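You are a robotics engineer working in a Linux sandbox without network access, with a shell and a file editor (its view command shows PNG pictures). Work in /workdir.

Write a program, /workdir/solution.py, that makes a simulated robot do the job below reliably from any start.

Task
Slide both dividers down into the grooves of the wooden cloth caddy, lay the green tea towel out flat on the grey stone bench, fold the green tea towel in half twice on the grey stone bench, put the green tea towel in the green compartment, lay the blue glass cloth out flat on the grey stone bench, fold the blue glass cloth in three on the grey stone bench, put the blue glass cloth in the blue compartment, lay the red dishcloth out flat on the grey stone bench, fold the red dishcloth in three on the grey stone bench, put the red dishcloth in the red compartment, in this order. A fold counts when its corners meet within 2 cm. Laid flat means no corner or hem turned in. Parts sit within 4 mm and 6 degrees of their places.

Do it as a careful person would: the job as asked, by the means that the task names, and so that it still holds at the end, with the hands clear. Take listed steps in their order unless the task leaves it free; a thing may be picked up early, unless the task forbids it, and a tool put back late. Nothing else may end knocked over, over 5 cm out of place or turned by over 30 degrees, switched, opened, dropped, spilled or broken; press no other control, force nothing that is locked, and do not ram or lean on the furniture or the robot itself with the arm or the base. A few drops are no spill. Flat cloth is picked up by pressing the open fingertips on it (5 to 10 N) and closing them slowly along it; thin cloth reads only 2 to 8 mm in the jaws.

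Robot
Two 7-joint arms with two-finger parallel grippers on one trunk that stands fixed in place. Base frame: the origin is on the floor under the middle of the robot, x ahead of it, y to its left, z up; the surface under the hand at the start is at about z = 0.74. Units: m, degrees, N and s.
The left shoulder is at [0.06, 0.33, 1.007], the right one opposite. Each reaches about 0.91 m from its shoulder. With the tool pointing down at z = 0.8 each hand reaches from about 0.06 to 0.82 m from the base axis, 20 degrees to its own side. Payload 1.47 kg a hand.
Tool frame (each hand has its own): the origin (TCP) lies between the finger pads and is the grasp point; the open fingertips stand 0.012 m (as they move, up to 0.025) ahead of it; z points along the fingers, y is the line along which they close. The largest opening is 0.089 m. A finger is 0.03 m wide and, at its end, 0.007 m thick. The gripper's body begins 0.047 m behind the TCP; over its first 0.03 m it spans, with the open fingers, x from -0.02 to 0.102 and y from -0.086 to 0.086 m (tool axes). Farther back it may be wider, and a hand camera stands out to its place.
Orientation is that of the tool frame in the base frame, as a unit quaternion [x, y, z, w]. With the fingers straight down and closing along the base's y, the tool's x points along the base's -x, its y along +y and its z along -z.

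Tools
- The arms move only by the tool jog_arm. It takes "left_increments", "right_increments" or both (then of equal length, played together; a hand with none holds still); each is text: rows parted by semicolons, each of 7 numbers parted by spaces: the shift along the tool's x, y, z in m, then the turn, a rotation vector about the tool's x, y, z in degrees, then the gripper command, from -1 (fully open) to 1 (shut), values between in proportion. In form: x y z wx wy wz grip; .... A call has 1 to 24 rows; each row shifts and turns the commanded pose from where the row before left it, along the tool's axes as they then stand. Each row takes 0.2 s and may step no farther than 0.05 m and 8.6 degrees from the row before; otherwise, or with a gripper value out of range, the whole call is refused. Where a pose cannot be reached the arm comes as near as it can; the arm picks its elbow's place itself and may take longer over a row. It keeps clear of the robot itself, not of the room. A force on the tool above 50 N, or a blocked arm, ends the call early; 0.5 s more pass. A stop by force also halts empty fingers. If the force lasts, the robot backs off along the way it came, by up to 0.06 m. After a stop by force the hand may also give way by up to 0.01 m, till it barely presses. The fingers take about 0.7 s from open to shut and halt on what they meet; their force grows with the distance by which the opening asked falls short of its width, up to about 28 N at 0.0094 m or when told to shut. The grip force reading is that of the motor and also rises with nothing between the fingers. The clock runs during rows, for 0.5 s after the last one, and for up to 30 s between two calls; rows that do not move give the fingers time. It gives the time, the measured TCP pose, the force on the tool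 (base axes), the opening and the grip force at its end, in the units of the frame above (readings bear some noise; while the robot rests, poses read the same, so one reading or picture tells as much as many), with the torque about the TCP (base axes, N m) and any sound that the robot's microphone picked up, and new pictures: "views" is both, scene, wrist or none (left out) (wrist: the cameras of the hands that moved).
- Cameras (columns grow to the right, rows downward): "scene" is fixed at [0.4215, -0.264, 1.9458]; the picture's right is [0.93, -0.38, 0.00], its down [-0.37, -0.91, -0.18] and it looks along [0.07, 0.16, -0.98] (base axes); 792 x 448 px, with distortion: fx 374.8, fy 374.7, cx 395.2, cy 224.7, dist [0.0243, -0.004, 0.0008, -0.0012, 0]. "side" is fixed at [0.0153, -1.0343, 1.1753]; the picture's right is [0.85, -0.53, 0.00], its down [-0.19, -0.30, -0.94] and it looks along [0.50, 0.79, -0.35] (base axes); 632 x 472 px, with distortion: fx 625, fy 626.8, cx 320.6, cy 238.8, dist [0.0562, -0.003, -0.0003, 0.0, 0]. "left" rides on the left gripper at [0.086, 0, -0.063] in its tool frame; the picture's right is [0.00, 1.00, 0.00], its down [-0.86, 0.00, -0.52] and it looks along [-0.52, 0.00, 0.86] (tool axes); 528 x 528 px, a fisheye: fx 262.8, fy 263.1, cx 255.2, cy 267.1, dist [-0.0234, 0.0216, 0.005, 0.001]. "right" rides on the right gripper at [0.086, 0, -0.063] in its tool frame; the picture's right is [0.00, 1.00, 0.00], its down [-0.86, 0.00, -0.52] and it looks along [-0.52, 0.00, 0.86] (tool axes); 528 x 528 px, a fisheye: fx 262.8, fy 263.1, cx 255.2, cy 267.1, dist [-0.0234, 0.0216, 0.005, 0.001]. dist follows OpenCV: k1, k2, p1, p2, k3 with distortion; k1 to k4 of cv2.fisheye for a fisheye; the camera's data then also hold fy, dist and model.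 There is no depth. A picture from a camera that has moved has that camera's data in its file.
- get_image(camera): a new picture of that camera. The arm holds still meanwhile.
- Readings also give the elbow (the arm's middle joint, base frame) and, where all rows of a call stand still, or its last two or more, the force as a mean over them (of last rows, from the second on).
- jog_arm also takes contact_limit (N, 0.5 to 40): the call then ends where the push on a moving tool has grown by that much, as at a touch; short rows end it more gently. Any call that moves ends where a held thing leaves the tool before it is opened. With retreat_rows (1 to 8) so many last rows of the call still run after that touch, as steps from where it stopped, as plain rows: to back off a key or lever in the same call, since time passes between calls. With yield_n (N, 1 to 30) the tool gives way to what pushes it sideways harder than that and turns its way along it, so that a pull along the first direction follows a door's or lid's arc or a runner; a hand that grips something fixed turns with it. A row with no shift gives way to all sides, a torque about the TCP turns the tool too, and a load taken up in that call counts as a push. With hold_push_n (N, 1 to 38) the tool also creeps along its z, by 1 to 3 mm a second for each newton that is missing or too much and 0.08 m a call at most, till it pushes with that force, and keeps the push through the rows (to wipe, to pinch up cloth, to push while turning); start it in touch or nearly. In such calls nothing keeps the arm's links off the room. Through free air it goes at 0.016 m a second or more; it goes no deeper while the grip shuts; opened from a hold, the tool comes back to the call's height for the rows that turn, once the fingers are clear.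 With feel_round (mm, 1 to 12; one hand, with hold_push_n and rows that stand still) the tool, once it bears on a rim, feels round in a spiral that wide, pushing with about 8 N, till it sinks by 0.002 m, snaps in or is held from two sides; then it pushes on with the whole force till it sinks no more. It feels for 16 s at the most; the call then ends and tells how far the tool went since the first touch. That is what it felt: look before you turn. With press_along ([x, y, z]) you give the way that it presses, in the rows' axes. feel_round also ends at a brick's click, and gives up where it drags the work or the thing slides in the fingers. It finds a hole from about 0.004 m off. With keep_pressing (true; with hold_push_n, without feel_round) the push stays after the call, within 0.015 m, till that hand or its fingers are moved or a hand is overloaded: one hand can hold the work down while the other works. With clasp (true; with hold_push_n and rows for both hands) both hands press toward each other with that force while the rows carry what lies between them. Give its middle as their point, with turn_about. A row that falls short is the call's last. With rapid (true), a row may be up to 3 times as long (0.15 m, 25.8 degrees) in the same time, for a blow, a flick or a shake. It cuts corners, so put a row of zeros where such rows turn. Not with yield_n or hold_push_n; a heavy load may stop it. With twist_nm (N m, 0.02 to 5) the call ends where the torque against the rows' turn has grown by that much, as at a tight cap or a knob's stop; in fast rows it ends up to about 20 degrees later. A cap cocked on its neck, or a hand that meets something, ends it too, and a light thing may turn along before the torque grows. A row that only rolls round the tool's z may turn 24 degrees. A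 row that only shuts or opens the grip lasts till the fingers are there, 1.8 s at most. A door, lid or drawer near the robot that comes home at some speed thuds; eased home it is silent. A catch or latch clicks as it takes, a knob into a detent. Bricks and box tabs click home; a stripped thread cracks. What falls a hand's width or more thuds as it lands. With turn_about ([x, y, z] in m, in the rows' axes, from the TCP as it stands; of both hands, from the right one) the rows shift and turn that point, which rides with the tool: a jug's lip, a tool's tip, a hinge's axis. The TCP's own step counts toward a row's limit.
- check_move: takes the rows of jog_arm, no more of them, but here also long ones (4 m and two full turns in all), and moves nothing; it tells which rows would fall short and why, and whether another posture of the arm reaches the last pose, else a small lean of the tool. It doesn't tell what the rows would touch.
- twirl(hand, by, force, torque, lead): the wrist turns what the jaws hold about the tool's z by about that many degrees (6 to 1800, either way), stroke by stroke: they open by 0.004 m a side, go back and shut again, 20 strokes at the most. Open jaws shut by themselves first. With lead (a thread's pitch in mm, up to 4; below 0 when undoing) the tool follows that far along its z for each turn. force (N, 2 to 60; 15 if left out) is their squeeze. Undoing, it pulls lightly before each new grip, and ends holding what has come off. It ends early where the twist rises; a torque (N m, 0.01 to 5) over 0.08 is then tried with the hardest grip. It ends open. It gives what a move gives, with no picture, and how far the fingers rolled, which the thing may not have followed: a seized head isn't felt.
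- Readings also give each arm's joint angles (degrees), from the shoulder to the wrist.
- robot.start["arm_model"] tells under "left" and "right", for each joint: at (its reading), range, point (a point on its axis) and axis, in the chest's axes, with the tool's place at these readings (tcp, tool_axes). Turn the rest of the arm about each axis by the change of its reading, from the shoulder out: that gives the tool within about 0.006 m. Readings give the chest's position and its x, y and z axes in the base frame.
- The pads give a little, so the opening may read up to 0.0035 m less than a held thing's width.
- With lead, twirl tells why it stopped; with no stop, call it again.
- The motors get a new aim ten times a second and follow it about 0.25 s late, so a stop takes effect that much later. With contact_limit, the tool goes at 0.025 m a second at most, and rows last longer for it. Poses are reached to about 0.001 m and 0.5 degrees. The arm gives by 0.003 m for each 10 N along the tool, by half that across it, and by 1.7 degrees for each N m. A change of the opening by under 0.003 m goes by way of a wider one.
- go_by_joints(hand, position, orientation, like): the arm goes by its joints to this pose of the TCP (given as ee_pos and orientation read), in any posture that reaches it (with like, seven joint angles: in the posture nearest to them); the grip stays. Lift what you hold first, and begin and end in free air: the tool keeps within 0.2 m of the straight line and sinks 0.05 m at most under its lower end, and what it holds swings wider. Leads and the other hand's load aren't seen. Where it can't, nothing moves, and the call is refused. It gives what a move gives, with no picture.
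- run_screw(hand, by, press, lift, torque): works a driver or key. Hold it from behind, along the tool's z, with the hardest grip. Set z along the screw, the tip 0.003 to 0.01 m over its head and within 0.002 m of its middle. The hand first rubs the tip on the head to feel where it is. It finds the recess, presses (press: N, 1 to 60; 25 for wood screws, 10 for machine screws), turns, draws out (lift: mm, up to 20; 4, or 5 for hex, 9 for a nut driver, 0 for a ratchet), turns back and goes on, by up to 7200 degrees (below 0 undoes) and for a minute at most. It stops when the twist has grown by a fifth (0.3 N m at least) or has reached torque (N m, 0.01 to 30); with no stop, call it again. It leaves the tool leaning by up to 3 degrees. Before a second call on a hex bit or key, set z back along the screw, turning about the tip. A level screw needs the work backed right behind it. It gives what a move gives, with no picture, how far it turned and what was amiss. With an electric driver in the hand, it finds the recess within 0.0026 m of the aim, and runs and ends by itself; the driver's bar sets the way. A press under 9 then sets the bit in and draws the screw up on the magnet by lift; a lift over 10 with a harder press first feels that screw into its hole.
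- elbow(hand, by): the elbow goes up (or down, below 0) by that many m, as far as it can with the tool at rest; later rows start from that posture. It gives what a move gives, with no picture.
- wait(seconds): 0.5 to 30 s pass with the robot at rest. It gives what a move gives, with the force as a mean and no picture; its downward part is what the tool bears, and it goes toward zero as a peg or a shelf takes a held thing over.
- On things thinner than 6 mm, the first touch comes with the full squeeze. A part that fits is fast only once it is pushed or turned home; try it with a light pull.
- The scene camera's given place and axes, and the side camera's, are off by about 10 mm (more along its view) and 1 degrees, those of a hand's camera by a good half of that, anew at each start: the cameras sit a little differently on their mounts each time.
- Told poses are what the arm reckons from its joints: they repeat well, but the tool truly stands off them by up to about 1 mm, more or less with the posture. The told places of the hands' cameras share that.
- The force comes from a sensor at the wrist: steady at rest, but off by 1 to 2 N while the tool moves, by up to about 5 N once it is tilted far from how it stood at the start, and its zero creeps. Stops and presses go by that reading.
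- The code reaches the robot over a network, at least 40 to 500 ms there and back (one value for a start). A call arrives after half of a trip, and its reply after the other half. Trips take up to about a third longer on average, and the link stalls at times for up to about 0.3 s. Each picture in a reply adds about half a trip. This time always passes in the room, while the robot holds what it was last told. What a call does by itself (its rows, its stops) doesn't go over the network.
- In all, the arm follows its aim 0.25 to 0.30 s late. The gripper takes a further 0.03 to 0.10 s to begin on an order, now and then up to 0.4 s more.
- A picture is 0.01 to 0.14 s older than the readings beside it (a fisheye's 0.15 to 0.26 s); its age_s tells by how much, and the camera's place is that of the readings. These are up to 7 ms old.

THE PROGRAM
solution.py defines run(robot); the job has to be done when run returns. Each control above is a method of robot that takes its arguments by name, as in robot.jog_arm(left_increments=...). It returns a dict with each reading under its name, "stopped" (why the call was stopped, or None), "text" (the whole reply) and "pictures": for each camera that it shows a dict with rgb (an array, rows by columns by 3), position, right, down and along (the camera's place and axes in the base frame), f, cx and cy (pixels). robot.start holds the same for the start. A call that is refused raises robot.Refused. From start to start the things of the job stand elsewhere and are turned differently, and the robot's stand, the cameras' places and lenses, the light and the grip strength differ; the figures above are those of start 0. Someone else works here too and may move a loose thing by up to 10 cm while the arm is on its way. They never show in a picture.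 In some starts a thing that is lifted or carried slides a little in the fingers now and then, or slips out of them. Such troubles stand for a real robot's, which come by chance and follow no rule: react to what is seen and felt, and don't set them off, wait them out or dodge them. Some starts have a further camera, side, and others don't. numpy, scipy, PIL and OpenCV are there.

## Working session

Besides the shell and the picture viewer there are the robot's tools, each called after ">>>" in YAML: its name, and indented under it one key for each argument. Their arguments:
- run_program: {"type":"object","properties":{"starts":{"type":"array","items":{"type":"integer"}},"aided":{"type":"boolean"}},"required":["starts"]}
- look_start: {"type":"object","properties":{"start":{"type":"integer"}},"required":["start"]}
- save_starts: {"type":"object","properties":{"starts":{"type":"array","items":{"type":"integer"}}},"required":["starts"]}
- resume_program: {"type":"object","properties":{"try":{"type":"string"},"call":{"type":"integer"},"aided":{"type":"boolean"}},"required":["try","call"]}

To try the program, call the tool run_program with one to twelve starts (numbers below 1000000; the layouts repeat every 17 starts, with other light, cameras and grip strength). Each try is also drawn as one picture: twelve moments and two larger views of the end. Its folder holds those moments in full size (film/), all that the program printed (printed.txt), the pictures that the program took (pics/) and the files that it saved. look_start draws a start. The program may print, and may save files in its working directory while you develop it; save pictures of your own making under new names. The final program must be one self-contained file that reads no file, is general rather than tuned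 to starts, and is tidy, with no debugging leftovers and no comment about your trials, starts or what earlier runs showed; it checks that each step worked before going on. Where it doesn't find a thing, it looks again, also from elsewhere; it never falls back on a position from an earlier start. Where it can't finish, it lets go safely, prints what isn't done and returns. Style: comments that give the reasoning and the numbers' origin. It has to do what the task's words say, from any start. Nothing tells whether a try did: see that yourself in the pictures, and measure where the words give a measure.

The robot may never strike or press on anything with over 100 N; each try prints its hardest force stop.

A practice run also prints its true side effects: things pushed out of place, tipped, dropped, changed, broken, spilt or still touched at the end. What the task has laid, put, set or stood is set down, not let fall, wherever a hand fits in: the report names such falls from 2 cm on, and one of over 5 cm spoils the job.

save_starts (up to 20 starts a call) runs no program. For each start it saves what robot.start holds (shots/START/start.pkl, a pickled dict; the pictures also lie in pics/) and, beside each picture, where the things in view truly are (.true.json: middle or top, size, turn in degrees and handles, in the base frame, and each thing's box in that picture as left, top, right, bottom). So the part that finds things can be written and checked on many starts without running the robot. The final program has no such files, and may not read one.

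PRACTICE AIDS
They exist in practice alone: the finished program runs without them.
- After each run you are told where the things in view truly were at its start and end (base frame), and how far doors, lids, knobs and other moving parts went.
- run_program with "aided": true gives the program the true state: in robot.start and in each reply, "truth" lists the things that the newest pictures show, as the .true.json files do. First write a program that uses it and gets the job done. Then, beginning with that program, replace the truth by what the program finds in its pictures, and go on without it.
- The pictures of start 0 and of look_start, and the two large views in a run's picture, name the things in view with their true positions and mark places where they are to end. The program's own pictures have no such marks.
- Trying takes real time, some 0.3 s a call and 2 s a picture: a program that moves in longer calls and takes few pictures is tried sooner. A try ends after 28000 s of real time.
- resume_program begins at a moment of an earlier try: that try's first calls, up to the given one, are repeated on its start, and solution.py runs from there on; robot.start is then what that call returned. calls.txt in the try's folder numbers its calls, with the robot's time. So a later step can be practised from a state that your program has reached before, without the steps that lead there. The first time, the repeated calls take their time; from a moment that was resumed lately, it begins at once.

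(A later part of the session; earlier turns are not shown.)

>>> run_program:
  starts: [143,144,145,146,147,148,150,151,152,153,154,155]
  aided: true

```text
start 143: the program ran to its end; ended at 3511 s after 1512 calls; force stops 0; side effects: none; picture: runs/049_start143/film.png
truly, at the start (base frame, m): wooden cloth caddy middle [0.525, -0.223, 0.765], turned 73.0 degrees; caddy divider middle [0.42, -0.539, 0.766], turned -5.0 degrees; caddy divider middle [0.416, -0.583, 0.766], turned -5.0 degrees; green tea towel middle [0.716, 0.271, 0.763], its own corners [[0.631, 0.304, 0.741], [0.667, 0.175, 0.745], [0.755, 0.291, 0.757], [0.718, 0.426, 0.742]], 26% lying open; grey stone bench top [0.512, -0.4, 0.74], turned -90.0 degrees; green compartment top [0.411, -0.189, 0.745], turned 73.0 degrees; blue glass cloth middle [0.299, 0.246, 0.764], its own corners [[0.349, 0.293, 0.741], [0.395, 0.249, 0.742], [0.252, 0.137, 0.746], [0.318, 0.241, 0.77]], 30% lying open; blue compartment top [0.552, -0.232, 0.745], turned 73.0 degrees; red dishcloth middle [0.479, 0.288, 0.757], its own corners [[0.489, 0.296, 0.741], [0.453, 0.258, 0.741], [0.463, 0.356, 0.755], [0.538, 0.328, 0.741]], 21% lying open; red compartment top [0.666, -0.267, 0.745], turned 73.0 degrees
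truly, at the end (base frame, m): wooden cloth caddy middle [0.528, -0.223, 0.765], turned 73.0 degrees; caddy divider middle [0.498, -0.214, 0.767], turned 73.0 degrees; caddy divider middle [0.612, -0.247, 0.767], turned 73.0 degrees; green tea towel middle [0.417, -0.188, 0.75], its own corners [[0.343, -0.261, 0.766], [0.334, -0.259, 0.765], [0.331, -0.267, 0.764], [0.342, -0.264, 0.746]], 27% lying open; grey stone bench top [0.512, -0.4, 0.74], turned -90.0 degrees; green compartment top [0.414, -0.188, 0.745], turned 73.0 degrees; blue glass cloth middle [0.563, 0.166, 0.742], its own corners [[0.431, 0.06, 0.744], [0.671, 0.034, 0.746], [0.698, 0.272, 0.744], [0.484, 0.268, 0.742]], 95% lying open; blue compartment top [0.555, -0.231, 0.745], turned 73.0 degrees; red dishcloth middle [0.38, -1.043, 0.755], its own corners [[0.439, -1.08, 0.742], [0.32, -1.025, 0.741], [0.311, -1.001, 0.758], [0.335, -1.013, 0.741]], 26% lying open; red compartment top [0.669, -0.266, 0.745], turned 73.0 degrees; pink tray middle [0.418, -0.559, 0.749], turned -96.0 degrees

start 144: the program ran to its end; ended at 2211 s after 1057 calls; force stops 0; side effects: none; picture: runs/049_start144/film.png
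truly, at the start (base frame, m): wooden cloth caddy middle [0.544, -0.26, 0.765], turned -95.0 degrees; caddy divider middle [0.535, -0.541, 0.766], turned 0.0 degrees; caddy divider middle [0.535, -0.585, 0.766], turned 0.0 degrees; green tea towel middle [0.726, 0.265, 0.762], its own corners [[0.664, 0.303, 0.741], [0.693, 0.19, 0.741], [0.723, 0.202, 0.774], [0.781, 0.394, 0.741]], 23% lying open; grey stone bench top [0.512, -0.4, 0.74], turned -90.0 degrees; green compartment top [0.663, -0.269, 0.745], turned -95.0 degrees; blue glass cloth middle [0.248, 0.3, 0.718], its own corners [[0.358, 0.332, 0.741], [0.313, 0.187, 0.741], [0.177, 0.248, 0.609], [0.205, 0.31, 0.693]], 44% lying open; blue compartment top [0.516, -0.258, 0.745], turned -95.0 degrees; red dishcloth middle [0.5, 0.317, 0.758], its own corners [[0.555, 0.347, 0.741], [0.544, 0.228, 0.764], [0.45, 0.257, 0.741], [0.449, 0.41, 0.742]], 33% lying open; red compartment top [0.397, -0.248, 0.745], turned -95.0 degrees
truly, at the end (base frame, m): wooden cloth caddy middle [0.54, -0.256, 0.765], turned -95.0 degrees; caddy divider middle [0.571, -0.258, 0.767], turned 85.0 degrees; caddy divider middle [0.453, -0.249, 0.767], turned 85.0 degrees; green tea towel middle [0.667, -0.264, 0.751], its own corners [[0.598, -0.359, 0.747], [0.605, -0.358, 0.752], [0.614, -0.36, 0.746], [0.601, -0.355, 0.746]], 25% lying open; grey stone bench top [0.512, -0.4, 0.74], turned -90.0 degrees; green compartment top [0.659, -0.266, 0.745], turned -95.0 degrees; blue glass cloth middle [0.503, -0.254, 0.748], its own corners [[0.467, -0.131, 0.757], [0.456, -0.369, 0.746], [0.55, -0.38, 0.75], [0.557, -0.133, 0.746]], 40% lying open; blue compartment top [0.512, -0.254, 0.745], turned -95.0 degrees; red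 dishcloth middle [0.387, -0.246, 0.748], its own corners [[0.37, -0.116, 0.749], [0.333, -0.357, 0.749], [0.427, -0.375, 0.748], [0.444, -0.129, 0.746]], 40% lying open; red compartment top [0.393, -0.245, 0.745], turned -95.0 degrees
Done.

start 145: the program ran to its end; ended at 2553 s after 1158 calls; force stops 0; side effects: none; picture: runs/049_start145/film.png
truly, at the start (base frame, m): wooden cloth caddy middle [0.573, -0.252, 0.765], turned 100.0 degrees; caddy divider middle [0.514, -0.501, 0.766], turned 1.0 degrees; caddy divider middle [0.514, -0.545, 0.766], turned 1.0 degrees; green tea towel middle [0.69, 0.319, 0.76], its own corners [[0.761, 0.329, 0.741], [0.648, 0.342, 0.741], [0.67, 0.244, 0.755], [0.745, 0.229, 0.743]], 17% lying open; grey stone bench top [0.562, -0.35, 0.74], turned -90.0 degrees; green compartment top [0.455, -0.272, 0.745], turned 100.0 degrees; blue glass cloth middle [0.343, 0.323, 0.756], its own corners [[0.402, 0.389, 0.744], [0.439, 0.344, 0.759], [0.309, 0.227, 0.741], [0.333, 0.343, 0.781]], 32% lying open; blue compartment top [0.601, -0.247, 0.745], turned 100.0 degrees; red dishcloth middle [0.529, 0.338, 0.757], its own corners [[0.539, 0.346, 0.741], [0.503, 0.308, 0.741], [0.513, 0.406, 0.755], [0.588, 0.378, 0.741]], 21% lying open; red compartment top [0.718, -0.227, 0.745], turned 100.0 degrees
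truly, at the end (base frame, m): wooden cloth caddy middle [0.573, -0.252, 0.765], turned 100.0 degrees; caddy divider middle [0.544, -0.258, 0.767], turned -80.0 degrees; caddy divider middle [0.661, -0.237, 0.767], turned -80.0 degrees; green tea towel middle [0.451, -0.271, 0.749], its own corners [[0.527, -0.36, 0.747], [0.518, -0.359, 0.746], [0.517, -0.361, 0.752], [0.53, -0.359, 0.749]], 27% lying open; grey stone bench top [0.562, -0.35, 0.74], turned -90.0 degrees; green compartment top [0.456, -0.272, 0.745], turned 100.0 degrees; blue glass cloth middle [0.602, -0.243, 0.749], its own corners [[0.547, -0.124, 0.753], [0.59, -0.366, 0.746], [0.648, -0.363, 0.755], [0.587, -0.14, 0.767]], 38% lying open; blue compartment top [0.602, -0.247, 0.745], turned 100.0 degrees; red dishcloth middle [0.729, -0.23, 0.749], its own corners [[0.791, -0.345, 0.751], [0.703, -0.347, 0.752], [0.699, -0.11, 0.764], [0.754, -0.102, 0.749]], 39% lying open; red compartment top [0.719, -0.227, 0.745], turned 100.0 degrees; pink tray middle [0.514, -0.521, 0.749], turned -89.0 degrees
Done.

start 146: the program ran to its end; ended at 2549 s after 1109 calls; force stops 0; side effects: none; picture: runs/049_start146/film.png
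truly, at the start (base frame, m): wooden cloth caddy middle [0.528, -0.267, 0.765], turned -91.0 degrees; caddy divider middle [0.478, -0.5, 0.766], turned 8.0 degrees; caddy divider middle [0.484, -0.543, 0.766], turned 8.0 degrees; green tea towel middle [0.708, 0.344, 0.765], its own corners [[0.629, 0.327, 0.753], [0.699, 0.239, 0.741], [0.798, 0.291, 0.764], [0.687, 0.476, 0.741]], 25% lying open; grey stone bench top [0.512, -0.35, 0.74], turned -90.0 degrees; green compartment top [0.647, -0.268, 0.745], turned -91.0 degrees; blue glass cloth middle [0.308, 0.288, 0.759], its own corners [[0.363, 0.333, 0.741], [0.393, 0.284, 0.762], [0.251, 0.199, 0.741], [0.341, 0.277, 0.762]], 26% lying open; blue compartment top [0.5, -0.266, 0.745], turned -91.0 degrees; red dishcloth middle [0.476, 0.328, 0.757], its own corners [[0.466, 0.343, 0.741], [0.529, 0.261, 0.753], [0.413, 0.277, 0.741], [0.43, 0.446, 0.742]], 33% lying open; red compartment top [0.381, -0.265, 0.745], turned -91.0 degrees
truly, at the end (base frame, m): wooden cloth caddy middle [0.528, -0.272, 0.765], turned -89.0 degrees; caddy divider middle [0.558, -0.272, 0.767], turned 91.0 degrees; caddy divider middle [0.44, -0.273, 0.767], turned 91.0 degrees; green tea towel middle [0.65, -0.272, 0.75], its own corners [[0.589, -0.367, 0.766], [0.618, -0.339, 0.746], [0.601, -0.362, 0.775], [0.594, -0.364, 0.774]], 27% lying open; grey stone bench top [0.512, -0.35, 0.74], turned -90.0 degrees; green compartment top [0.647, -0.27, 0.745], turned -89.0 degrees; blue glass cloth middle [0.498, -0.27, 0.748], its own corners [[0.523, -0.145, 0.746], [0.465, -0.146, 0.749], [0.47, -0.391, 0.756], [0.537, -0.393, 0.746]], 38% lying open; blue compartment top [0.499, -0.273, 0.745], turned -89.0 degrees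; red dishcloth middle [0.385, -0.269, 0.748], its own corners [[0.339, -0.147, 0.749], [0.425, -0.148, 0.755], [0.427, -0.391, 0.754], [0.329, -0.388, 0.748]], 39% lying open; red compartment top [0.38, -0.275, 0.745], turned -89.0 degrees; pink tray middle [0.481, -0.522, 0.749], turned -82.0 degrees
Done.

start 147: the program ran to its end; ended at 3234 s after 1341 calls; force stops 0; side effects: none; picture: runs/049_start147/film.png
truly, at the start (base frame, m): wooden cloth caddy middle [0.618, -0.291, 0.765], turned -90.0 degrees; caddy divider middle [0.547, -0.499, 0.766], turned -1.0 degrees; caddy divider middle [0.547, -0.543, 0.766], turned -1.0 degrees; green tea towel middle [0.804, 0.331, 0.766], its own corners [[0.748, 0.381, 0.751], [0.775, 0.25, 0.741], [0.856, 0.322, 0.79], [0.812, 0.484, 0.742]], 23% lying open; grey stone bench top [0.612, -0.35, 0.74], turned -90.0 degrees; green compartment top [0.737, -0.292, 0.745], turned -90.0 degrees; blue glass cloth middle [0.391, 0.319, 0.758], its own corners [[0.465, 0.354, 0.741], [0.493, 0.304, 0.754], [0.314, 0.243, 0.734], [0.399, 0.318, 0.783]], 28% lying open; blue compartment top [0.59, -0.291, 0.745], turned -90.0 degrees; red dishcloth middle [0.579, 0.338, 0.757], its own corners [[0.589, 0.346, 0.741], [0.553, 0.308, 0.741], [0.563, 0.406, 0.755], [0.638, 0.378, 0.741]], 21% lying open; red compartment top [0.471, -0.291, 0.745], turned -90.0 degrees; pink tray middle [0.547, -0.521, 0.749], turned -91.0 degrees
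truly, at the end (base frame, m): wooden cloth caddy middle [0.62, -0.291, 0.765], turned -90.0 degrees; caddy divider middle [0.651, -0.29, 0.767], turned -90.0 degrees; caddy divider middle [0.533, -0.289, 0.767], turned -90.0 degrees; green tea towel middle [0.74, -0.289, 0.749], its own corners [[0.787, -0.384, 0.757], [0.794, -0.384, 0.755], [0.793, -0.398, 0.753], [0.794, -0.39, 0.746]], 27% lying open; grey stone bench top [0.612, -0.35, 0.74], turned -90.0 degrees; green compartment top [0.739, -0.291, 0.745], turned -90.0 degrees; blue glass cloth middle [0.599, -0.293, 0.748], its own corners [[0.636, -0.414, 0.759], [0.542, -0.41, 0.746], [0.555, -0.166, 0.752], [0.642, -0.171, 0.752]], 40% lying open; blue compartment top [0.592, -0.291, 0.745], turned -90.0 degrees; red dishcloth middle [0.465, -0.286, 0.751], its own corners [[0.513, -0.405, 0.769], [0.425, -0.407, 0.747], [0.422, -0.161, 0.751], [0.505, -0.165, 0.75]], 38% lying open; red compartment top [0.473, -0.29, 0.745], turned -90.0 degrees; pink tray middle [0.547, -0.519, 0.749], turned -90.0 degrees
Done.

start 148: the program ran to its end; ended at 3570 s after 1468 calls; force stops 0; side effects: none; picture: runs/049_start148/film.png
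truly, at the start (base frame, m): wooden cloth caddy middle [0.474, -0.321, 0.765], turned -97.0 degrees; caddy divider middle [0.457, -0.551, 0.766], turned 3.0 degrees; caddy divider middle [0.46, -0.595, 0.766], turned 3.0 degrees; green tea towel middle [0.721, 0.303, 0.762], its own corners [[0.644, 0.341, 0.741], [0.691, 0.212, 0.741], [0.763, 0.341, 0.804], [0.754, 0.438, 0.742]], 24% lying open; grey stone bench top [0.512, -0.4, 0.74], turned -90.0 degrees; green compartment top [0.592, -0.336, 0.745], turned -97.0 degrees; blue glass cloth middle [0.295, 0.266, 0.755], its own corners [[0.373, 0.281, 0.741], [0.387, 0.24, 0.749], [0.223, 0.206, 0.697], [0.328, 0.233, 0.757]], 28% lying open; blue compartment top [0.446, -0.317, 0.745], turned -97.0 degrees; red dishcloth middle [0.476, 0.263, 0.761], its own corners [[0.506, 0.3, 0.741], [0.521, 0.171, 0.757], [0.5, 0.252, 0.796], [0.45, 0.361, 0.741]], 27% lying open; red compartment top [0.328, -0.302, 0.745], turned -97.0 degrees
truly, at the end (base frame, m): wooden cloth caddy middle [0.474, -0.322, 0.765], turned -97.0 degrees; caddy divider middle [0.506, -0.326, 0.767], turned 83.0 degrees; caddy divider middle [0.387, -0.311, 0.767], turned 83.0 degrees; green tea towel middle [0.585, -0.341, 0.749], its own corners [[0.64, -0.445, 0.748], [0.631, -0.442, 0.746], [0.627, -0.444, 0.751], [0.636, -0.445, 0.75]], 26% lying open; grey stone bench top [0.512, -0.4, 0.74], turned -90.0 degrees; green compartment top [0.593, -0.337, 0.745], turned -97.0 degrees; blue glass cloth middle [0.421, 0.021, 0.744], its own corners [[0.308, -0.089, 0.742], [0.522, -0.091, 0.76], [0.517, 0.056, 0.759], [0.309, 0.148, 0.748]], 81% lying open; blue compartment top [0.446, -0.318, 0.745], turned -97.0 degrees; red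 dishcloth middle [0.413, -1.014, 0.752], its own corners [[0.346, -1.05, 0.742], [0.332, -0.973, 0.741], [0.383, -1.021, 0.741], [0.438, -1.026, 0.741]], 32% lying open; red compartment top [0.328, -0.303, 0.745], turned -97.0 degrees; pink tray middle [0.458, -0.573, 0.749], turned -87.0 degrees

start 150: the program ran to its end; ended at 3311 s after 1517 calls; force stops 0; side effects: none; picture: runs/049_start150/film.png
truly, at the start (base frame, m): wooden cloth caddy middle [0.495, -0.319, 0.765], turned -84.0 degrees; caddy divider middle [0.437, -0.546, 0.766], turned -1.0 degrees; caddy divider middle [0.436, -0.59, 0.766], turned -1.0 degrees; green tea towel middle [0.721, 0.304, 0.77], its own corners [[0.635, 0.351, 0.741], [0.68, 0.237, 0.741], [0.752, 0.226, 0.795], [0.793, 0.411, 0.746]], 21% lying open; grey stone bench top [0.512, -0.4, 0.74], turned -90.0 degrees; green compartment top [0.613, -0.307, 0.745], turned -84.0 degrees; blue glass cloth middle [0.27, 0.293, 0.748], its own corners [[0.359, 0.316, 0.744], [0.328, 0.227, 0.741], [0.224, 0.225, 0.711], [0.186, 0.308, 0.714]], 34% lying open; blue compartment top [0.467, -0.322, 0.745], turned -84.0 degrees; red dishcloth middle [0.478, 0.296, 0.756], its own corners [[0.493, 0.309, 0.741], [0.517, 0.197, 0.763], [0.432, 0.228, 0.741], [0.449, 0.422, 0.741]], 35% lying open; red compartment top [0.348, -0.334, 0.745], turned -84.0 degrees
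truly, at the end (base frame, m): wooden cloth caddy middle [0.493, -0.322, 0.765], turned -85.0 degrees; caddy divider middle [0.524, -0.32, 0.767], turned -85.0 degrees; caddy divider middle [0.405, -0.33, 0.767], turned -85.0 degrees; green tea towel middle [0.608, -0.314, 0.749], its own corners [[0.676, -0.402, 0.756], [0.678, -0.403, 0.755], [0.677, -0.409, 0.747], [0.674, -0.406, 0.746]], 26% lying open; grey stone bench top [0.512, -0.4, 0.74], turned -90.0 degrees; green compartment top [0.611, -0.311, 0.745], turned -85.0 degrees; blue glass cloth middle [0.465, -0.33, 0.749], its own corners [[0.513, -0.456, 0.75], [0.501, -0.21, 0.748], [0.428, -0.206, 0.76], [0.462, -0.444, 0.752]], 40% lying open; blue compartment top [0.464, -0.325, 0.745], turned -85.0 degrees; red dishcloth middle [0.48, 0.037, 0.744], its own corners [[0.632, 0.084, 0.746], [0.471, 0.176, 0.741], [0.371, -0.039, 0.741], [0.537, -0.115, 0.741]], 80% lying open; red compartment top [0.346, -0.336, 0.745], turned -85.0 degrees; pink tray middle [0.437, -0.57, 0.749], turned -91.0 degrees

start 151: the program ran to its end; ended at 2160 s after 1015 calls; force stops 0; side effects: none; picture: runs/049_start151/film.png
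truly, at the start (base frame, m): wooden cloth caddy middle [0.64, -0.311, 0.765], turned -82.0 degrees; caddy divider middle [0.51, -0.553, 0.766], turned 0.0 degrees; caddy divider middle [0.51, -0.597, 0.766], turned 0.0 degrees; green tea towel middle [0.818, 0.333, 0.761], its own corners [[0.72, 0.327, 0.741], [0.796, 0.243, 0.744], [0.845, 0.403, 0.788], [0.794, 0.469, 0.741]], 25% lying open; grey stone bench top [0.612, -0.4, 0.74], turned -90.0 degrees; green compartment top [0.758, -0.294, 0.745], turned -82.0 degrees; blue glass cloth middle [0.383, 0.23, 0.759], its own corners [[0.444, 0.271, 0.741], [0.47, 0.24, 0.753], [0.314, 0.137, 0.742], [0.428, 0.216, 0.769]], 25% lying open; blue compartment top [0.612, -0.316, 0.745], turned -82.0 degrees; red dishcloth middle [0.572, 0.242, 0.754], its own corners [[0.575, 0.26, 0.741], [0.637, 0.157, 0.751], [0.512, 0.173, 0.741], [0.542, 0.369, 0.741]], 40% lying open; red compartment top [0.494, -0.333, 0.745], turned -82.0 degrees
truly, at the end (base frame, m): wooden cloth caddy middle [0.635, -0.315, 0.765], turned -81.0 degrees; caddy divider middle [0.667, -0.311, 0.767], turned -81.0 degrees; caddy divider middle [0.549, -0.329, 0.767], turned -81.0 degrees; green tea towel middle [0.759, -0.295, 0.749], its own corners [[0.826, -0.392, 0.754], [0.824, -0.383, 0.758], [0.819, -0.387, 0.746], [0.825, -0.381, 0.748]], 26% lying open; grey stone bench top [0.612, -0.4, 0.74], turned -90.0 degrees; green compartment top [0.753, -0.297, 0.745], turned -81.0 degrees; blue glass cloth middle [0.6, -0.326, 0.749], its own corners [[0.672, -0.437, 0.746], [0.575, -0.446, 0.756], [0.542, -0.208, 0.753], [0.622, -0.196, 0.749]], 39% lying open; blue compartment top [0.607, -0.32, 0.745], turned -81.0 degrees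; red dishcloth middle [0.494, -0.334, 0.748], its own corners [[0.431, -0.216, 0.748], [0.456, -0.461, 0.748], [0.547, -0.446, 0.76], [0.521, -0.209, 0.749]], 39% lying open; red compartment top [0.49, -0.338, 0.745], turned -81.0 degrees; pink tray middle [0.51, -0.574, 0.749], turned -90.0 degrees
Done.

start 152: the program ran to its end; ended at 2343 s after 1090 calls; force stops 0; side effects: none; picture: runs/049_start152/film.png
truly, at the start (base frame, m): wooden cloth caddy middle [0.418, -0.272, 0.765], turned -179.0 degrees; caddy divider middle [0.445, -0.553, 0.766], turned -3.0 degrees; caddy divider middle [0.442, -0.597, 0.766], turned -3.0 degrees; green tea towel middle [0.714, 0.254, 0.761], its own corners [[0.643, 0.314, 0.742], [0.655, 0.179, 0.743], [0.769, 0.198, 0.756], [0.764, 0.388, 0.743]], 24% lying open; grey stone bench top [0.512, -0.4, 0.74], turned -90.0 degrees; green compartment top [0.42, -0.391, 0.745], turned -179.0 degrees; blue glass cloth middle [0.275, 0.226, 0.758], its own corners [[0.343, 0.28, 0.744], [0.374, 0.246, 0.759], [0.221, 0.141, 0.741], [0.297, 0.235, 0.789]], 29% lying open; blue compartment top [0.418, -0.244, 0.745], turned -179.0 degrees; red dishcloth middle [0.499, 0.241, 0.757], its own corners [[0.475, 0.244, 0.741], [0.522, 0.2, 0.741], [0.405, 0.172, 0.741], [0.457, 0.371, 0.741]], 38% lying open; red compartment top [0.416, -0.125, 0.745], turned -179.0 degrees
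truly, at the end (base frame, m): wooden cloth caddy middle [0.422, -0.273, 0.765], turned -179.0 degrees; caddy divider middle [0.422, -0.304, 0.767], turned 1.0 degrees; caddy divider middle [0.421, -0.185, 0.767], turned 1.0 degrees; green tea towel middle [0.418, -0.379, 0.749], its own corners [[0.331, -0.448, 0.756], [0.332, -0.441, 0.765], [0.322, -0.433, 0.747], [0.321, -0.442, 0.758]], 26% lying open; grey stone bench top [0.512, -0.4, 0.74], turned -90.0 degrees; green compartment top [0.424, -0.391, 0.745], turned -179.0 degrees; blue glass cloth middle [0.413, -0.25, 0.749], its own corners [[0.293, -0.214, 0.766], [0.291, -0.286, 0.75], [0.539, -0.281, 0.746], [0.534, -0.224, 0.758]], 38% lying open; blue compartment top [0.422, -0.244, 0.745], turned -179.0 degrees; red dishcloth middle [0.421, -0.125, 0.748], its own corners [[0.303, -0.178, 0.758], [0.301, -0.086, 0.754], [0.547, -0.083, 0.746], [0.543, -0.176, 0.75]], 39% lying open; red compartment top [0.42, -0.125, 0.745], turned -179.0 degrees
Done.

start 153: the program ran to its end; ended at 3565 s after 1644 calls; force stops 0; side effects: none; picture: runs/049_start153/film.png
truly, at the start (base frame, m): wooden cloth caddy middle [0.546, -0.203, 0.765], turned -163.0 degrees; caddy divider middle [0.486, -0.534, 0.766], turned -7.0 degrees; caddy divider middle [0.48, -0.578, 0.766], turned -7.0 degrees; green tea towel middle [0.763, 0.301, 0.764], its own corners [[0.704, 0.357, 0.743], [0.692, 0.221, 0.741], [0.823, 0.194, 0.78], [0.837, 0.417, 0.741]], 24% lying open; grey stone bench top [0.562, -0.4, 0.74], turned -90.0 degrees; green compartment top [0.58, -0.317, 0.745], turned -163.0 degrees; blue glass cloth middle [0.341, 0.208, 0.757], its own corners [[0.416, 0.229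, 0.741], [0.42, 0.175, 0.761], [0.259, 0.141, 0.732], [0.378, 0.173, 0.763]], 28% lying open; blue compartment top [0.538, -0.175, 0.745], turned -163.0 degrees; red dishcloth middle [0.529, 0.288, 0.757], its own corners [[0.539, 0.296, 0.741], [0.503, 0.258, 0.741], [0.513, 0.356, 0.755], [0.588, 0.328, 0.741]], 21% lying open; red compartment top [0.504, -0.061, 0.745], turned -163.0 degrees
truly, at the end (base frame, m): wooden cloth caddy middle [0.546, -0.198, 0.765], turned -163.0 degrees; caddy divider middle [0.556, -0.227, 0.767], turned 17.0 degrees; caddy divider middle [0.521, -0.114, 0.767], turned 17.0 degrees; green tea towel middle [0.577, -0.315, 0.749], its own corners [[0.499, -0.397, 0.76], [0.506, -0.394, 0.759], [0.498, -0.394, 0.746], [0.501, -0.397, 0.746]], 27% lying open; grey stone bench top [0.562, -0.4, 0.74], turned -90.0 degrees; green compartment top [0.58, -0.312, 0.745], turned -163.0 degrees; blue glass cloth middle [0.439, 0.209, 0.743], its own corners [[0.411, 0.325, 0.743], [0.339, 0.109, 0.743], [0.512, 0.074, 0.741], [0.564, 0.283, 0.741]], 79% lying open; blue compartment top [0.538, -0.171, 0.745], turned -163.0 degrees; red dishcloth middle [0.437, -0.994, 0.75], its own corners [[0.579, -1.015, 0.743], [0.389, -1.017, 0.741], [0.368, -0.984, 0.767], [0.362, -0.95, 0.741]], 34% lying open; red compartment top [0.503, -0.057, 0.745], turned -163.0 degrees; pink tray middle [0.483, -0.554, 0.749], turned -97.0 degrees

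start 154: the program ran to its end; ended at 3591 s after 1555 calls; force stops 0; side effects: none; picture: runs/049_start154/film.png
truly, at the start (base frame, m): wooden cloth caddy middle [0.595, -0.265, 0.765], turned 76.0 degrees; caddy divider middle [0.586, -0.548, 0.766], turned 5.0 degrees; caddy divider middle [0.59, -0.592, 0.766], turned 5.0 degrees; green tea towel middle [0.837, 0.264, 0.765], its own corners [[0.737, 0.308, 0.741], [0.782, 0.184, 0.741], [0.878, 0.181, 0.743], [0.867, 0.36, 0.753]], 22% lying open; grey stone bench top [0.612, -0.4, 0.74], turned -90.0 degrees; green compartment top [0.479, -0.237, 0.745], turned 76.0 degrees; blue glass cloth middle [0.405, 0.259, 0.758], its own corners [[0.474, 0.296, 0.741], [0.473, 0.211, 0.741], [0.319, 0.181, 0.741], [0.45, 0.27, 0.767]], 27% lying open; blue compartment top [0.622, -0.272, 0.745], turned 76.0 degrees; red dishcloth middle [0.582, 0.325, 0.755], its own corners [[0.579, 0.332, 0.741], [0.631, 0.251, 0.759], [0.476, 0.242, 0.741], [0.53, 0.45, 0.741]], 45% lying open; red compartment top [0.738, -0.3, 0.745], turned 76.0 degrees
truly, at the end (base frame, m): wooden cloth caddy middle [0.597, -0.263, 0.765], turned 76.0 degrees; caddy divider middle [0.567, -0.256, 0.767], turned 76.0 degrees; caddy divider middle [0.683, -0.284, 0.767], turned 76.0 degrees; green tea towel middle [0.48, -0.237, 0.749], its own corners [[0.509, -0.346, 0.746], [0.518, -0.348, 0.749], [0.52, -0.344, 0.75], [0.519, -0.339, 0.753]], 27% lying open; grey stone bench top [0.612, -0.4, 0.74], turned -90.0 degrees; green compartment top [0.482, -0.235, 0.745], turned 76.0 degrees; blue glass cloth middle [0.627, -0.277, 0.749], its own corners [[0.558, -0.387, 0.751], [0.629, -0.15, 0.746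], [0.687, -0.163, 0.757], [0.629, -0.374, 0.766]], 37% lying open; blue compartment top [0.625, -0.27, 0.745], turned 76.0 degrees; red dishcloth middle [0.499, 0.1, 0.747], its own corners [[0.489, 0.229, 0.746], [0.528, 0.221, 0.764], [0.551, -0.02, 0.743], [0.457, -0.006, 0.747]], 36% lying open; red compartment top [0.741, -0.298, 0.745], turned 76.0 degrees; pink tray middle [0.588, -0.567, 0.749], turned -86.0 degrees

start 155: the program ran to its end; ended at 3229 s after 1443 calls; force stops 0; side effects: none; picture: runs/049_start155/film.png
truly, at the start (base frame, m): wooden cloth caddy middle [0.461, -0.295, 0.765], turned 90.0 degrees; caddy divider middle [0.52, -0.55, 0.766], turned 12.0 degrees; caddy divider middle [0.529, -0.593, 0.766], turned 12.0 degrees; green tea towel middle [0.717, 0.273, 0.762], its own corners [[0.648, 0.321, 0.743], [0.676, 0.197, 0.741], [0.795, 0.207, 0.742], [0.762, 0.397, 0.741]], 23% lying open; grey stone bench top [0.512, -0.4, 0.74], turned -90.0 degrees; green compartment top [0.342, -0.295, 0.745], turned 90.0 degrees; blue glass cloth middle [0.308, 0.249, 0.758], its own corners [[0.37, 0.306, 0.741], [0.386, 0.256, 0.747], [0.249, 0.162, 0.741], [0.334, 0.256, 0.772]], 26% lying open; blue compartment top [0.49, -0.295, 0.745], turned 90.0 degrees; red dishcloth middle [0.471, 0.232, 0.755], its own corners [[0.48, 0.26, 0.741], [0.53, 0.171, 0.759], [0.366, 0.251, 0.779], [0.49, 0.352, 0.741]], 38% lying open; red compartment top [0.609, -0.296, 0.745], turned 90.0 degrees
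truly, at the end (base frame, m): wooden cloth caddy middle [0.463, -0.298, 0.765], turned 89.0 degrees; caddy divider middle [0.431, -0.297, 0.767], turned 89.0 degrees; caddy divider middle [0.55, -0.299, 0.767], turned 89.0 degrees; green tea towel middle [0.344, -0.301, 0.75], its own corners [[0.285, -0.401, 0.752], [0.297, -0.383, 0.772], [0.301, -0.404, 0.746], [0.289, -0.404, 0.747]], 26% lying open; grey stone bench top [0.512, -0.4, 0.74], turned -90.0 degrees; green compartment top [0.344, -0.296, 0.745], turned 89.0 degrees; blue glass cloth middle [0.612, 0.188, 0.748], its own corners [[0.549, 0.151, 0.741], [0.73, 0.179, 0.76], [0.55, 0.204, 0.756], [0.485, 0.124, 0.746]], 43% lying open; blue compartment top [0.491, -0.299, 0.745], turned 89.0 degrees; red dishcloth middle [0.414, -1.012, 0.751], its own corners [[0.348, -1.049, 0.741], [0.324, -1.016, 0.741], [0.38, -0.932, 0.741], [0.438, -1.012, 0.742]], 36% lying open; red compartment top [0.61, -0.301, 0.745], turned 89.0 degrees; pink tray middle [0.524, -0.57, 0.749], turned -78.0 degrees
```

```bash
cd /workdir/dev; cat g3.py | head -40; python3 g3.py 049 | cut -c1-420
```

```text
import sys,glob,re
for d in sorted(glob.glob(f'../runs/{sys.argv[1]}_start*')):
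    out=[]; n=0
    for l in open(d+'/log.txt'):
        if l[0]=='#': n=l.split()[0]; t=re.search(r'/(\d+) sim',l)[1]
        m=re.match(r'RESULT (\d+) (fold\d\d|stowed)\w* (\[[^\]]*\]) z (\[[^\]]*\])',l)
        if m:
            v=eval(m[3]); p=re.search(r'\{.*\}',l); p=list(eval(p[0]).values()) if p else ''
            out.append({'fold38':f'\n   {m[1]} F1{sorted(v)[:2]}','fold19':f'F2:{max(v)}z{max(eval(m[4]))}','fold23':f'\n   {m[1]} Z{v}','stowed':f'{m[1]}S:{max(v) if len(v)==6 else v}'}[m[2]].replace(', ',',')+str(p or ''))
        if l.startswith('CREASE'): ins=l.split()[1]
        if m and m[2] in('fold38','fold23'): out.append('i'+ins[3:])
        if l.startswith('FEEL'): out.append(l[5:].strip().replace(', ',',').replace('[-0. -0.] ',''))
        m=re.match(r'SCOOP ([\d.]+) ',l)
        if m: out.append('g'+m[1])
        if l.startswith('TROUBLE'): out.append('!'+'_'.join(l.split()[-2:]))
        if l.startswith(('UNHOOK','Trace')): out.append(n+l[:6])
    print(d[-3:],'t'+t,*out)
143 t5301 !that_move 
   609 F1[10,15] i !out_crooked 
   650 F1[10,18] i g2.7 F2:25z18 g4.3 741S:21 
   1045 Z[94,83,7,8] i !out_crooked 
   1167 Z[71,65,1,3] i !that_move
144 t3840 
   330 F1[9,16] i g2.9 F2:21z12 g4.3 414S:16 
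   690 Z[78,100,15,6] i !out_crooked 
   761 Z[92,94,8,4] i g3.6 804S:[90,94,-1,8] 
   911 Z[65,72,2,6] i !out_crooked 
   1013 Z[71,98,7,2] i g3.6 1056S:[75,95,5,8]
145 t4661 
   179 F1[11,11] i g2.9 F2:16z9 g4.4 260S:13 
   552 Z[80,63,11,11] i !that_move 
   682 Z[49,55,25,16] i g3.6 723S:[36,57,24,10] !the_fingers 
   1025 Z[85,95,8,11] i !out_crooked 
   1115 Z[83,71,3,7] i g3.6 1157S:[88,55,5,-3]
146 t3984 
   443 F1[8,52] i g2.9 F2:52z20 g4.8 523S:44 
   682 Z[79,84,0,5] i g3.6 724S:[59,67,-1,-4] !the_fingers 
   1066 Z[94,97,-4,8] i g3.6 1108S:[86,98,0,1]
147 t5103 
   214 F1[10,11] i g2.9 F2:15z10 g4.3 292S:15 
   647 Z[92,91,9,-1] i g3.5 687S:[93,87,1,3] 
   1242 Z[67,94,0,3] i !out_crooked 
   1299 Z[89,84,0,6] i g3.5 1340S:[88,83,0,6]
148 t5320 
   243 F1[9,10] i g3.0 F2:17z8 g4.4 328S:13 !that_move
150 t5317 
   227 F1[6,9] i g2.8 F2:10z8 g4.4 313S:12 
   452 Z[58,73,32,4] i !out_crooked 
   534 Z[38,69,3,14] i g3.2 578S:[50,72,17,10] 
   883 Z[96,88,2,8] i !out_crooked 
   1028 Z[58,95,6,5] i !out_crooked 
   1072 Z[60,97,5,5] i !out_crooked 
   1240 Z[53,75,7,4] i !out_crooked 
   1305 Z[96,70,-7,1] i !out_crooked 
   1385 Z[70,95,6,5] i !out_crooked
151 t3679 
   266 F1[10,11] i g2.7 F2:19z16 g4.4 348S:14 
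   488 Z[96,95,2,3] i !out_crooked 
   711 Z[92,82,-1,8] i g3.6 756S:[97,81,8,2] 
   878 Z[66,95,14,4] i !out_crooked 
   968 Z[96,91,4,6] i g3.6 1014S:[90,92,3,-5]
152 t3586 
   523 F1[11,20] i g2.8 F2:19z19 g4.3 612S:22 
   832 Z[74,72,1,-2] i g3.7 876S:[72,58,-2,6] 
   1001 Z[94,110,0,-1] i !out_crooked 
   1042 Z[90,96,-2,5] i g3.7 1089S:[92,93,-1,5]
153 t5318 
   384 F1[9,27] i !not_meet !the_cloth 
   681 F1[3,5] i g2.9 F2:13z11 g4.3 773S:15
154 t5306 !the_cloth 
   415 F1[13,17] i !not_meet 
   469 F1[9,18] i g2.7 F2:21z20 g4.3 552S:14 
   1000 Z[98,64,9,23] i !out_crooked 
   1127 Z[71,77,0,-3] i g3.5 1172S:[65,59,32,4] 
   1450 Z[73,59,7,1] i !out_crooked 
   1547 Z[39,94,7,12] i !out_crooked
155 t5315 
   253 F1[11,16] i g2.8 F2:20z9 g4.4 342S:34 
   706 Z[98,95,-1,1] i g3.6 749S:[96,86,-8,63] !its_compartment !that_move 
   1003 Z[64,74,9,9] i !out_crooked 
   1069 Z[68,76,-5,-6] i !out_crooked 
   1148 Z[78,77,5,2] i !that_move 
   1385 Z[92,90,-1,3] i g12.4 !the_fingers
```

```bash
cd /workdir/dev; for r in 044 049; do echo == $r; cat /workdir/runs/${r}_*/log.txt | grep TROUBLE | cut -c1-90 | sort | uniq -c | sort -rn; done; grep -h "leant on" /workdir/runs/049_*/log.txt | cut -c1-200
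```

```text
== 044
     30 TROUBLE the divider does not enter its grooves
     11 TROUBLE a divider would not go into its grooves
      9 TROUBLE the fold came out crooked
      6 TROUBLE no divider was found
      4 TROUBLE the layers do not lie smoothly between the fingers
      4 TROUBLE it has slipped out of the fingers
      2 TROUBLE the corners do not meet
      2 TROUBLE the cloths do not come apart
      1 TROUBLE there is no room for that move
      1 TROUBLE stopped in row 9 (right hand): the held thing left the tool; the commanded pose is
      1 TROUBLE stopped in row 9 (left hand): the held thing left the tool; the commanded pose is 
      1 TROUBLE stopped in row 3 (left hand): the held thing left the tool; the commanded pose is 
      1 TROUBLE stopped in row 14 (right hand): the arm was blocked (hand on something outside); t
== 049
     21 TROUBLE the fold came out crooked
      6 TROUBLE there is no room for that move
      2 TROUBLE the fingers did not catch the cloth
      2 TROUBLE the corners do not meet
      2 TROUBLE it has slipped out of the fingers
      1 TROUBLE the layers do not lie smoothly between the fingers
      1 TROUBLE it does not lie folded in its compartment
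```

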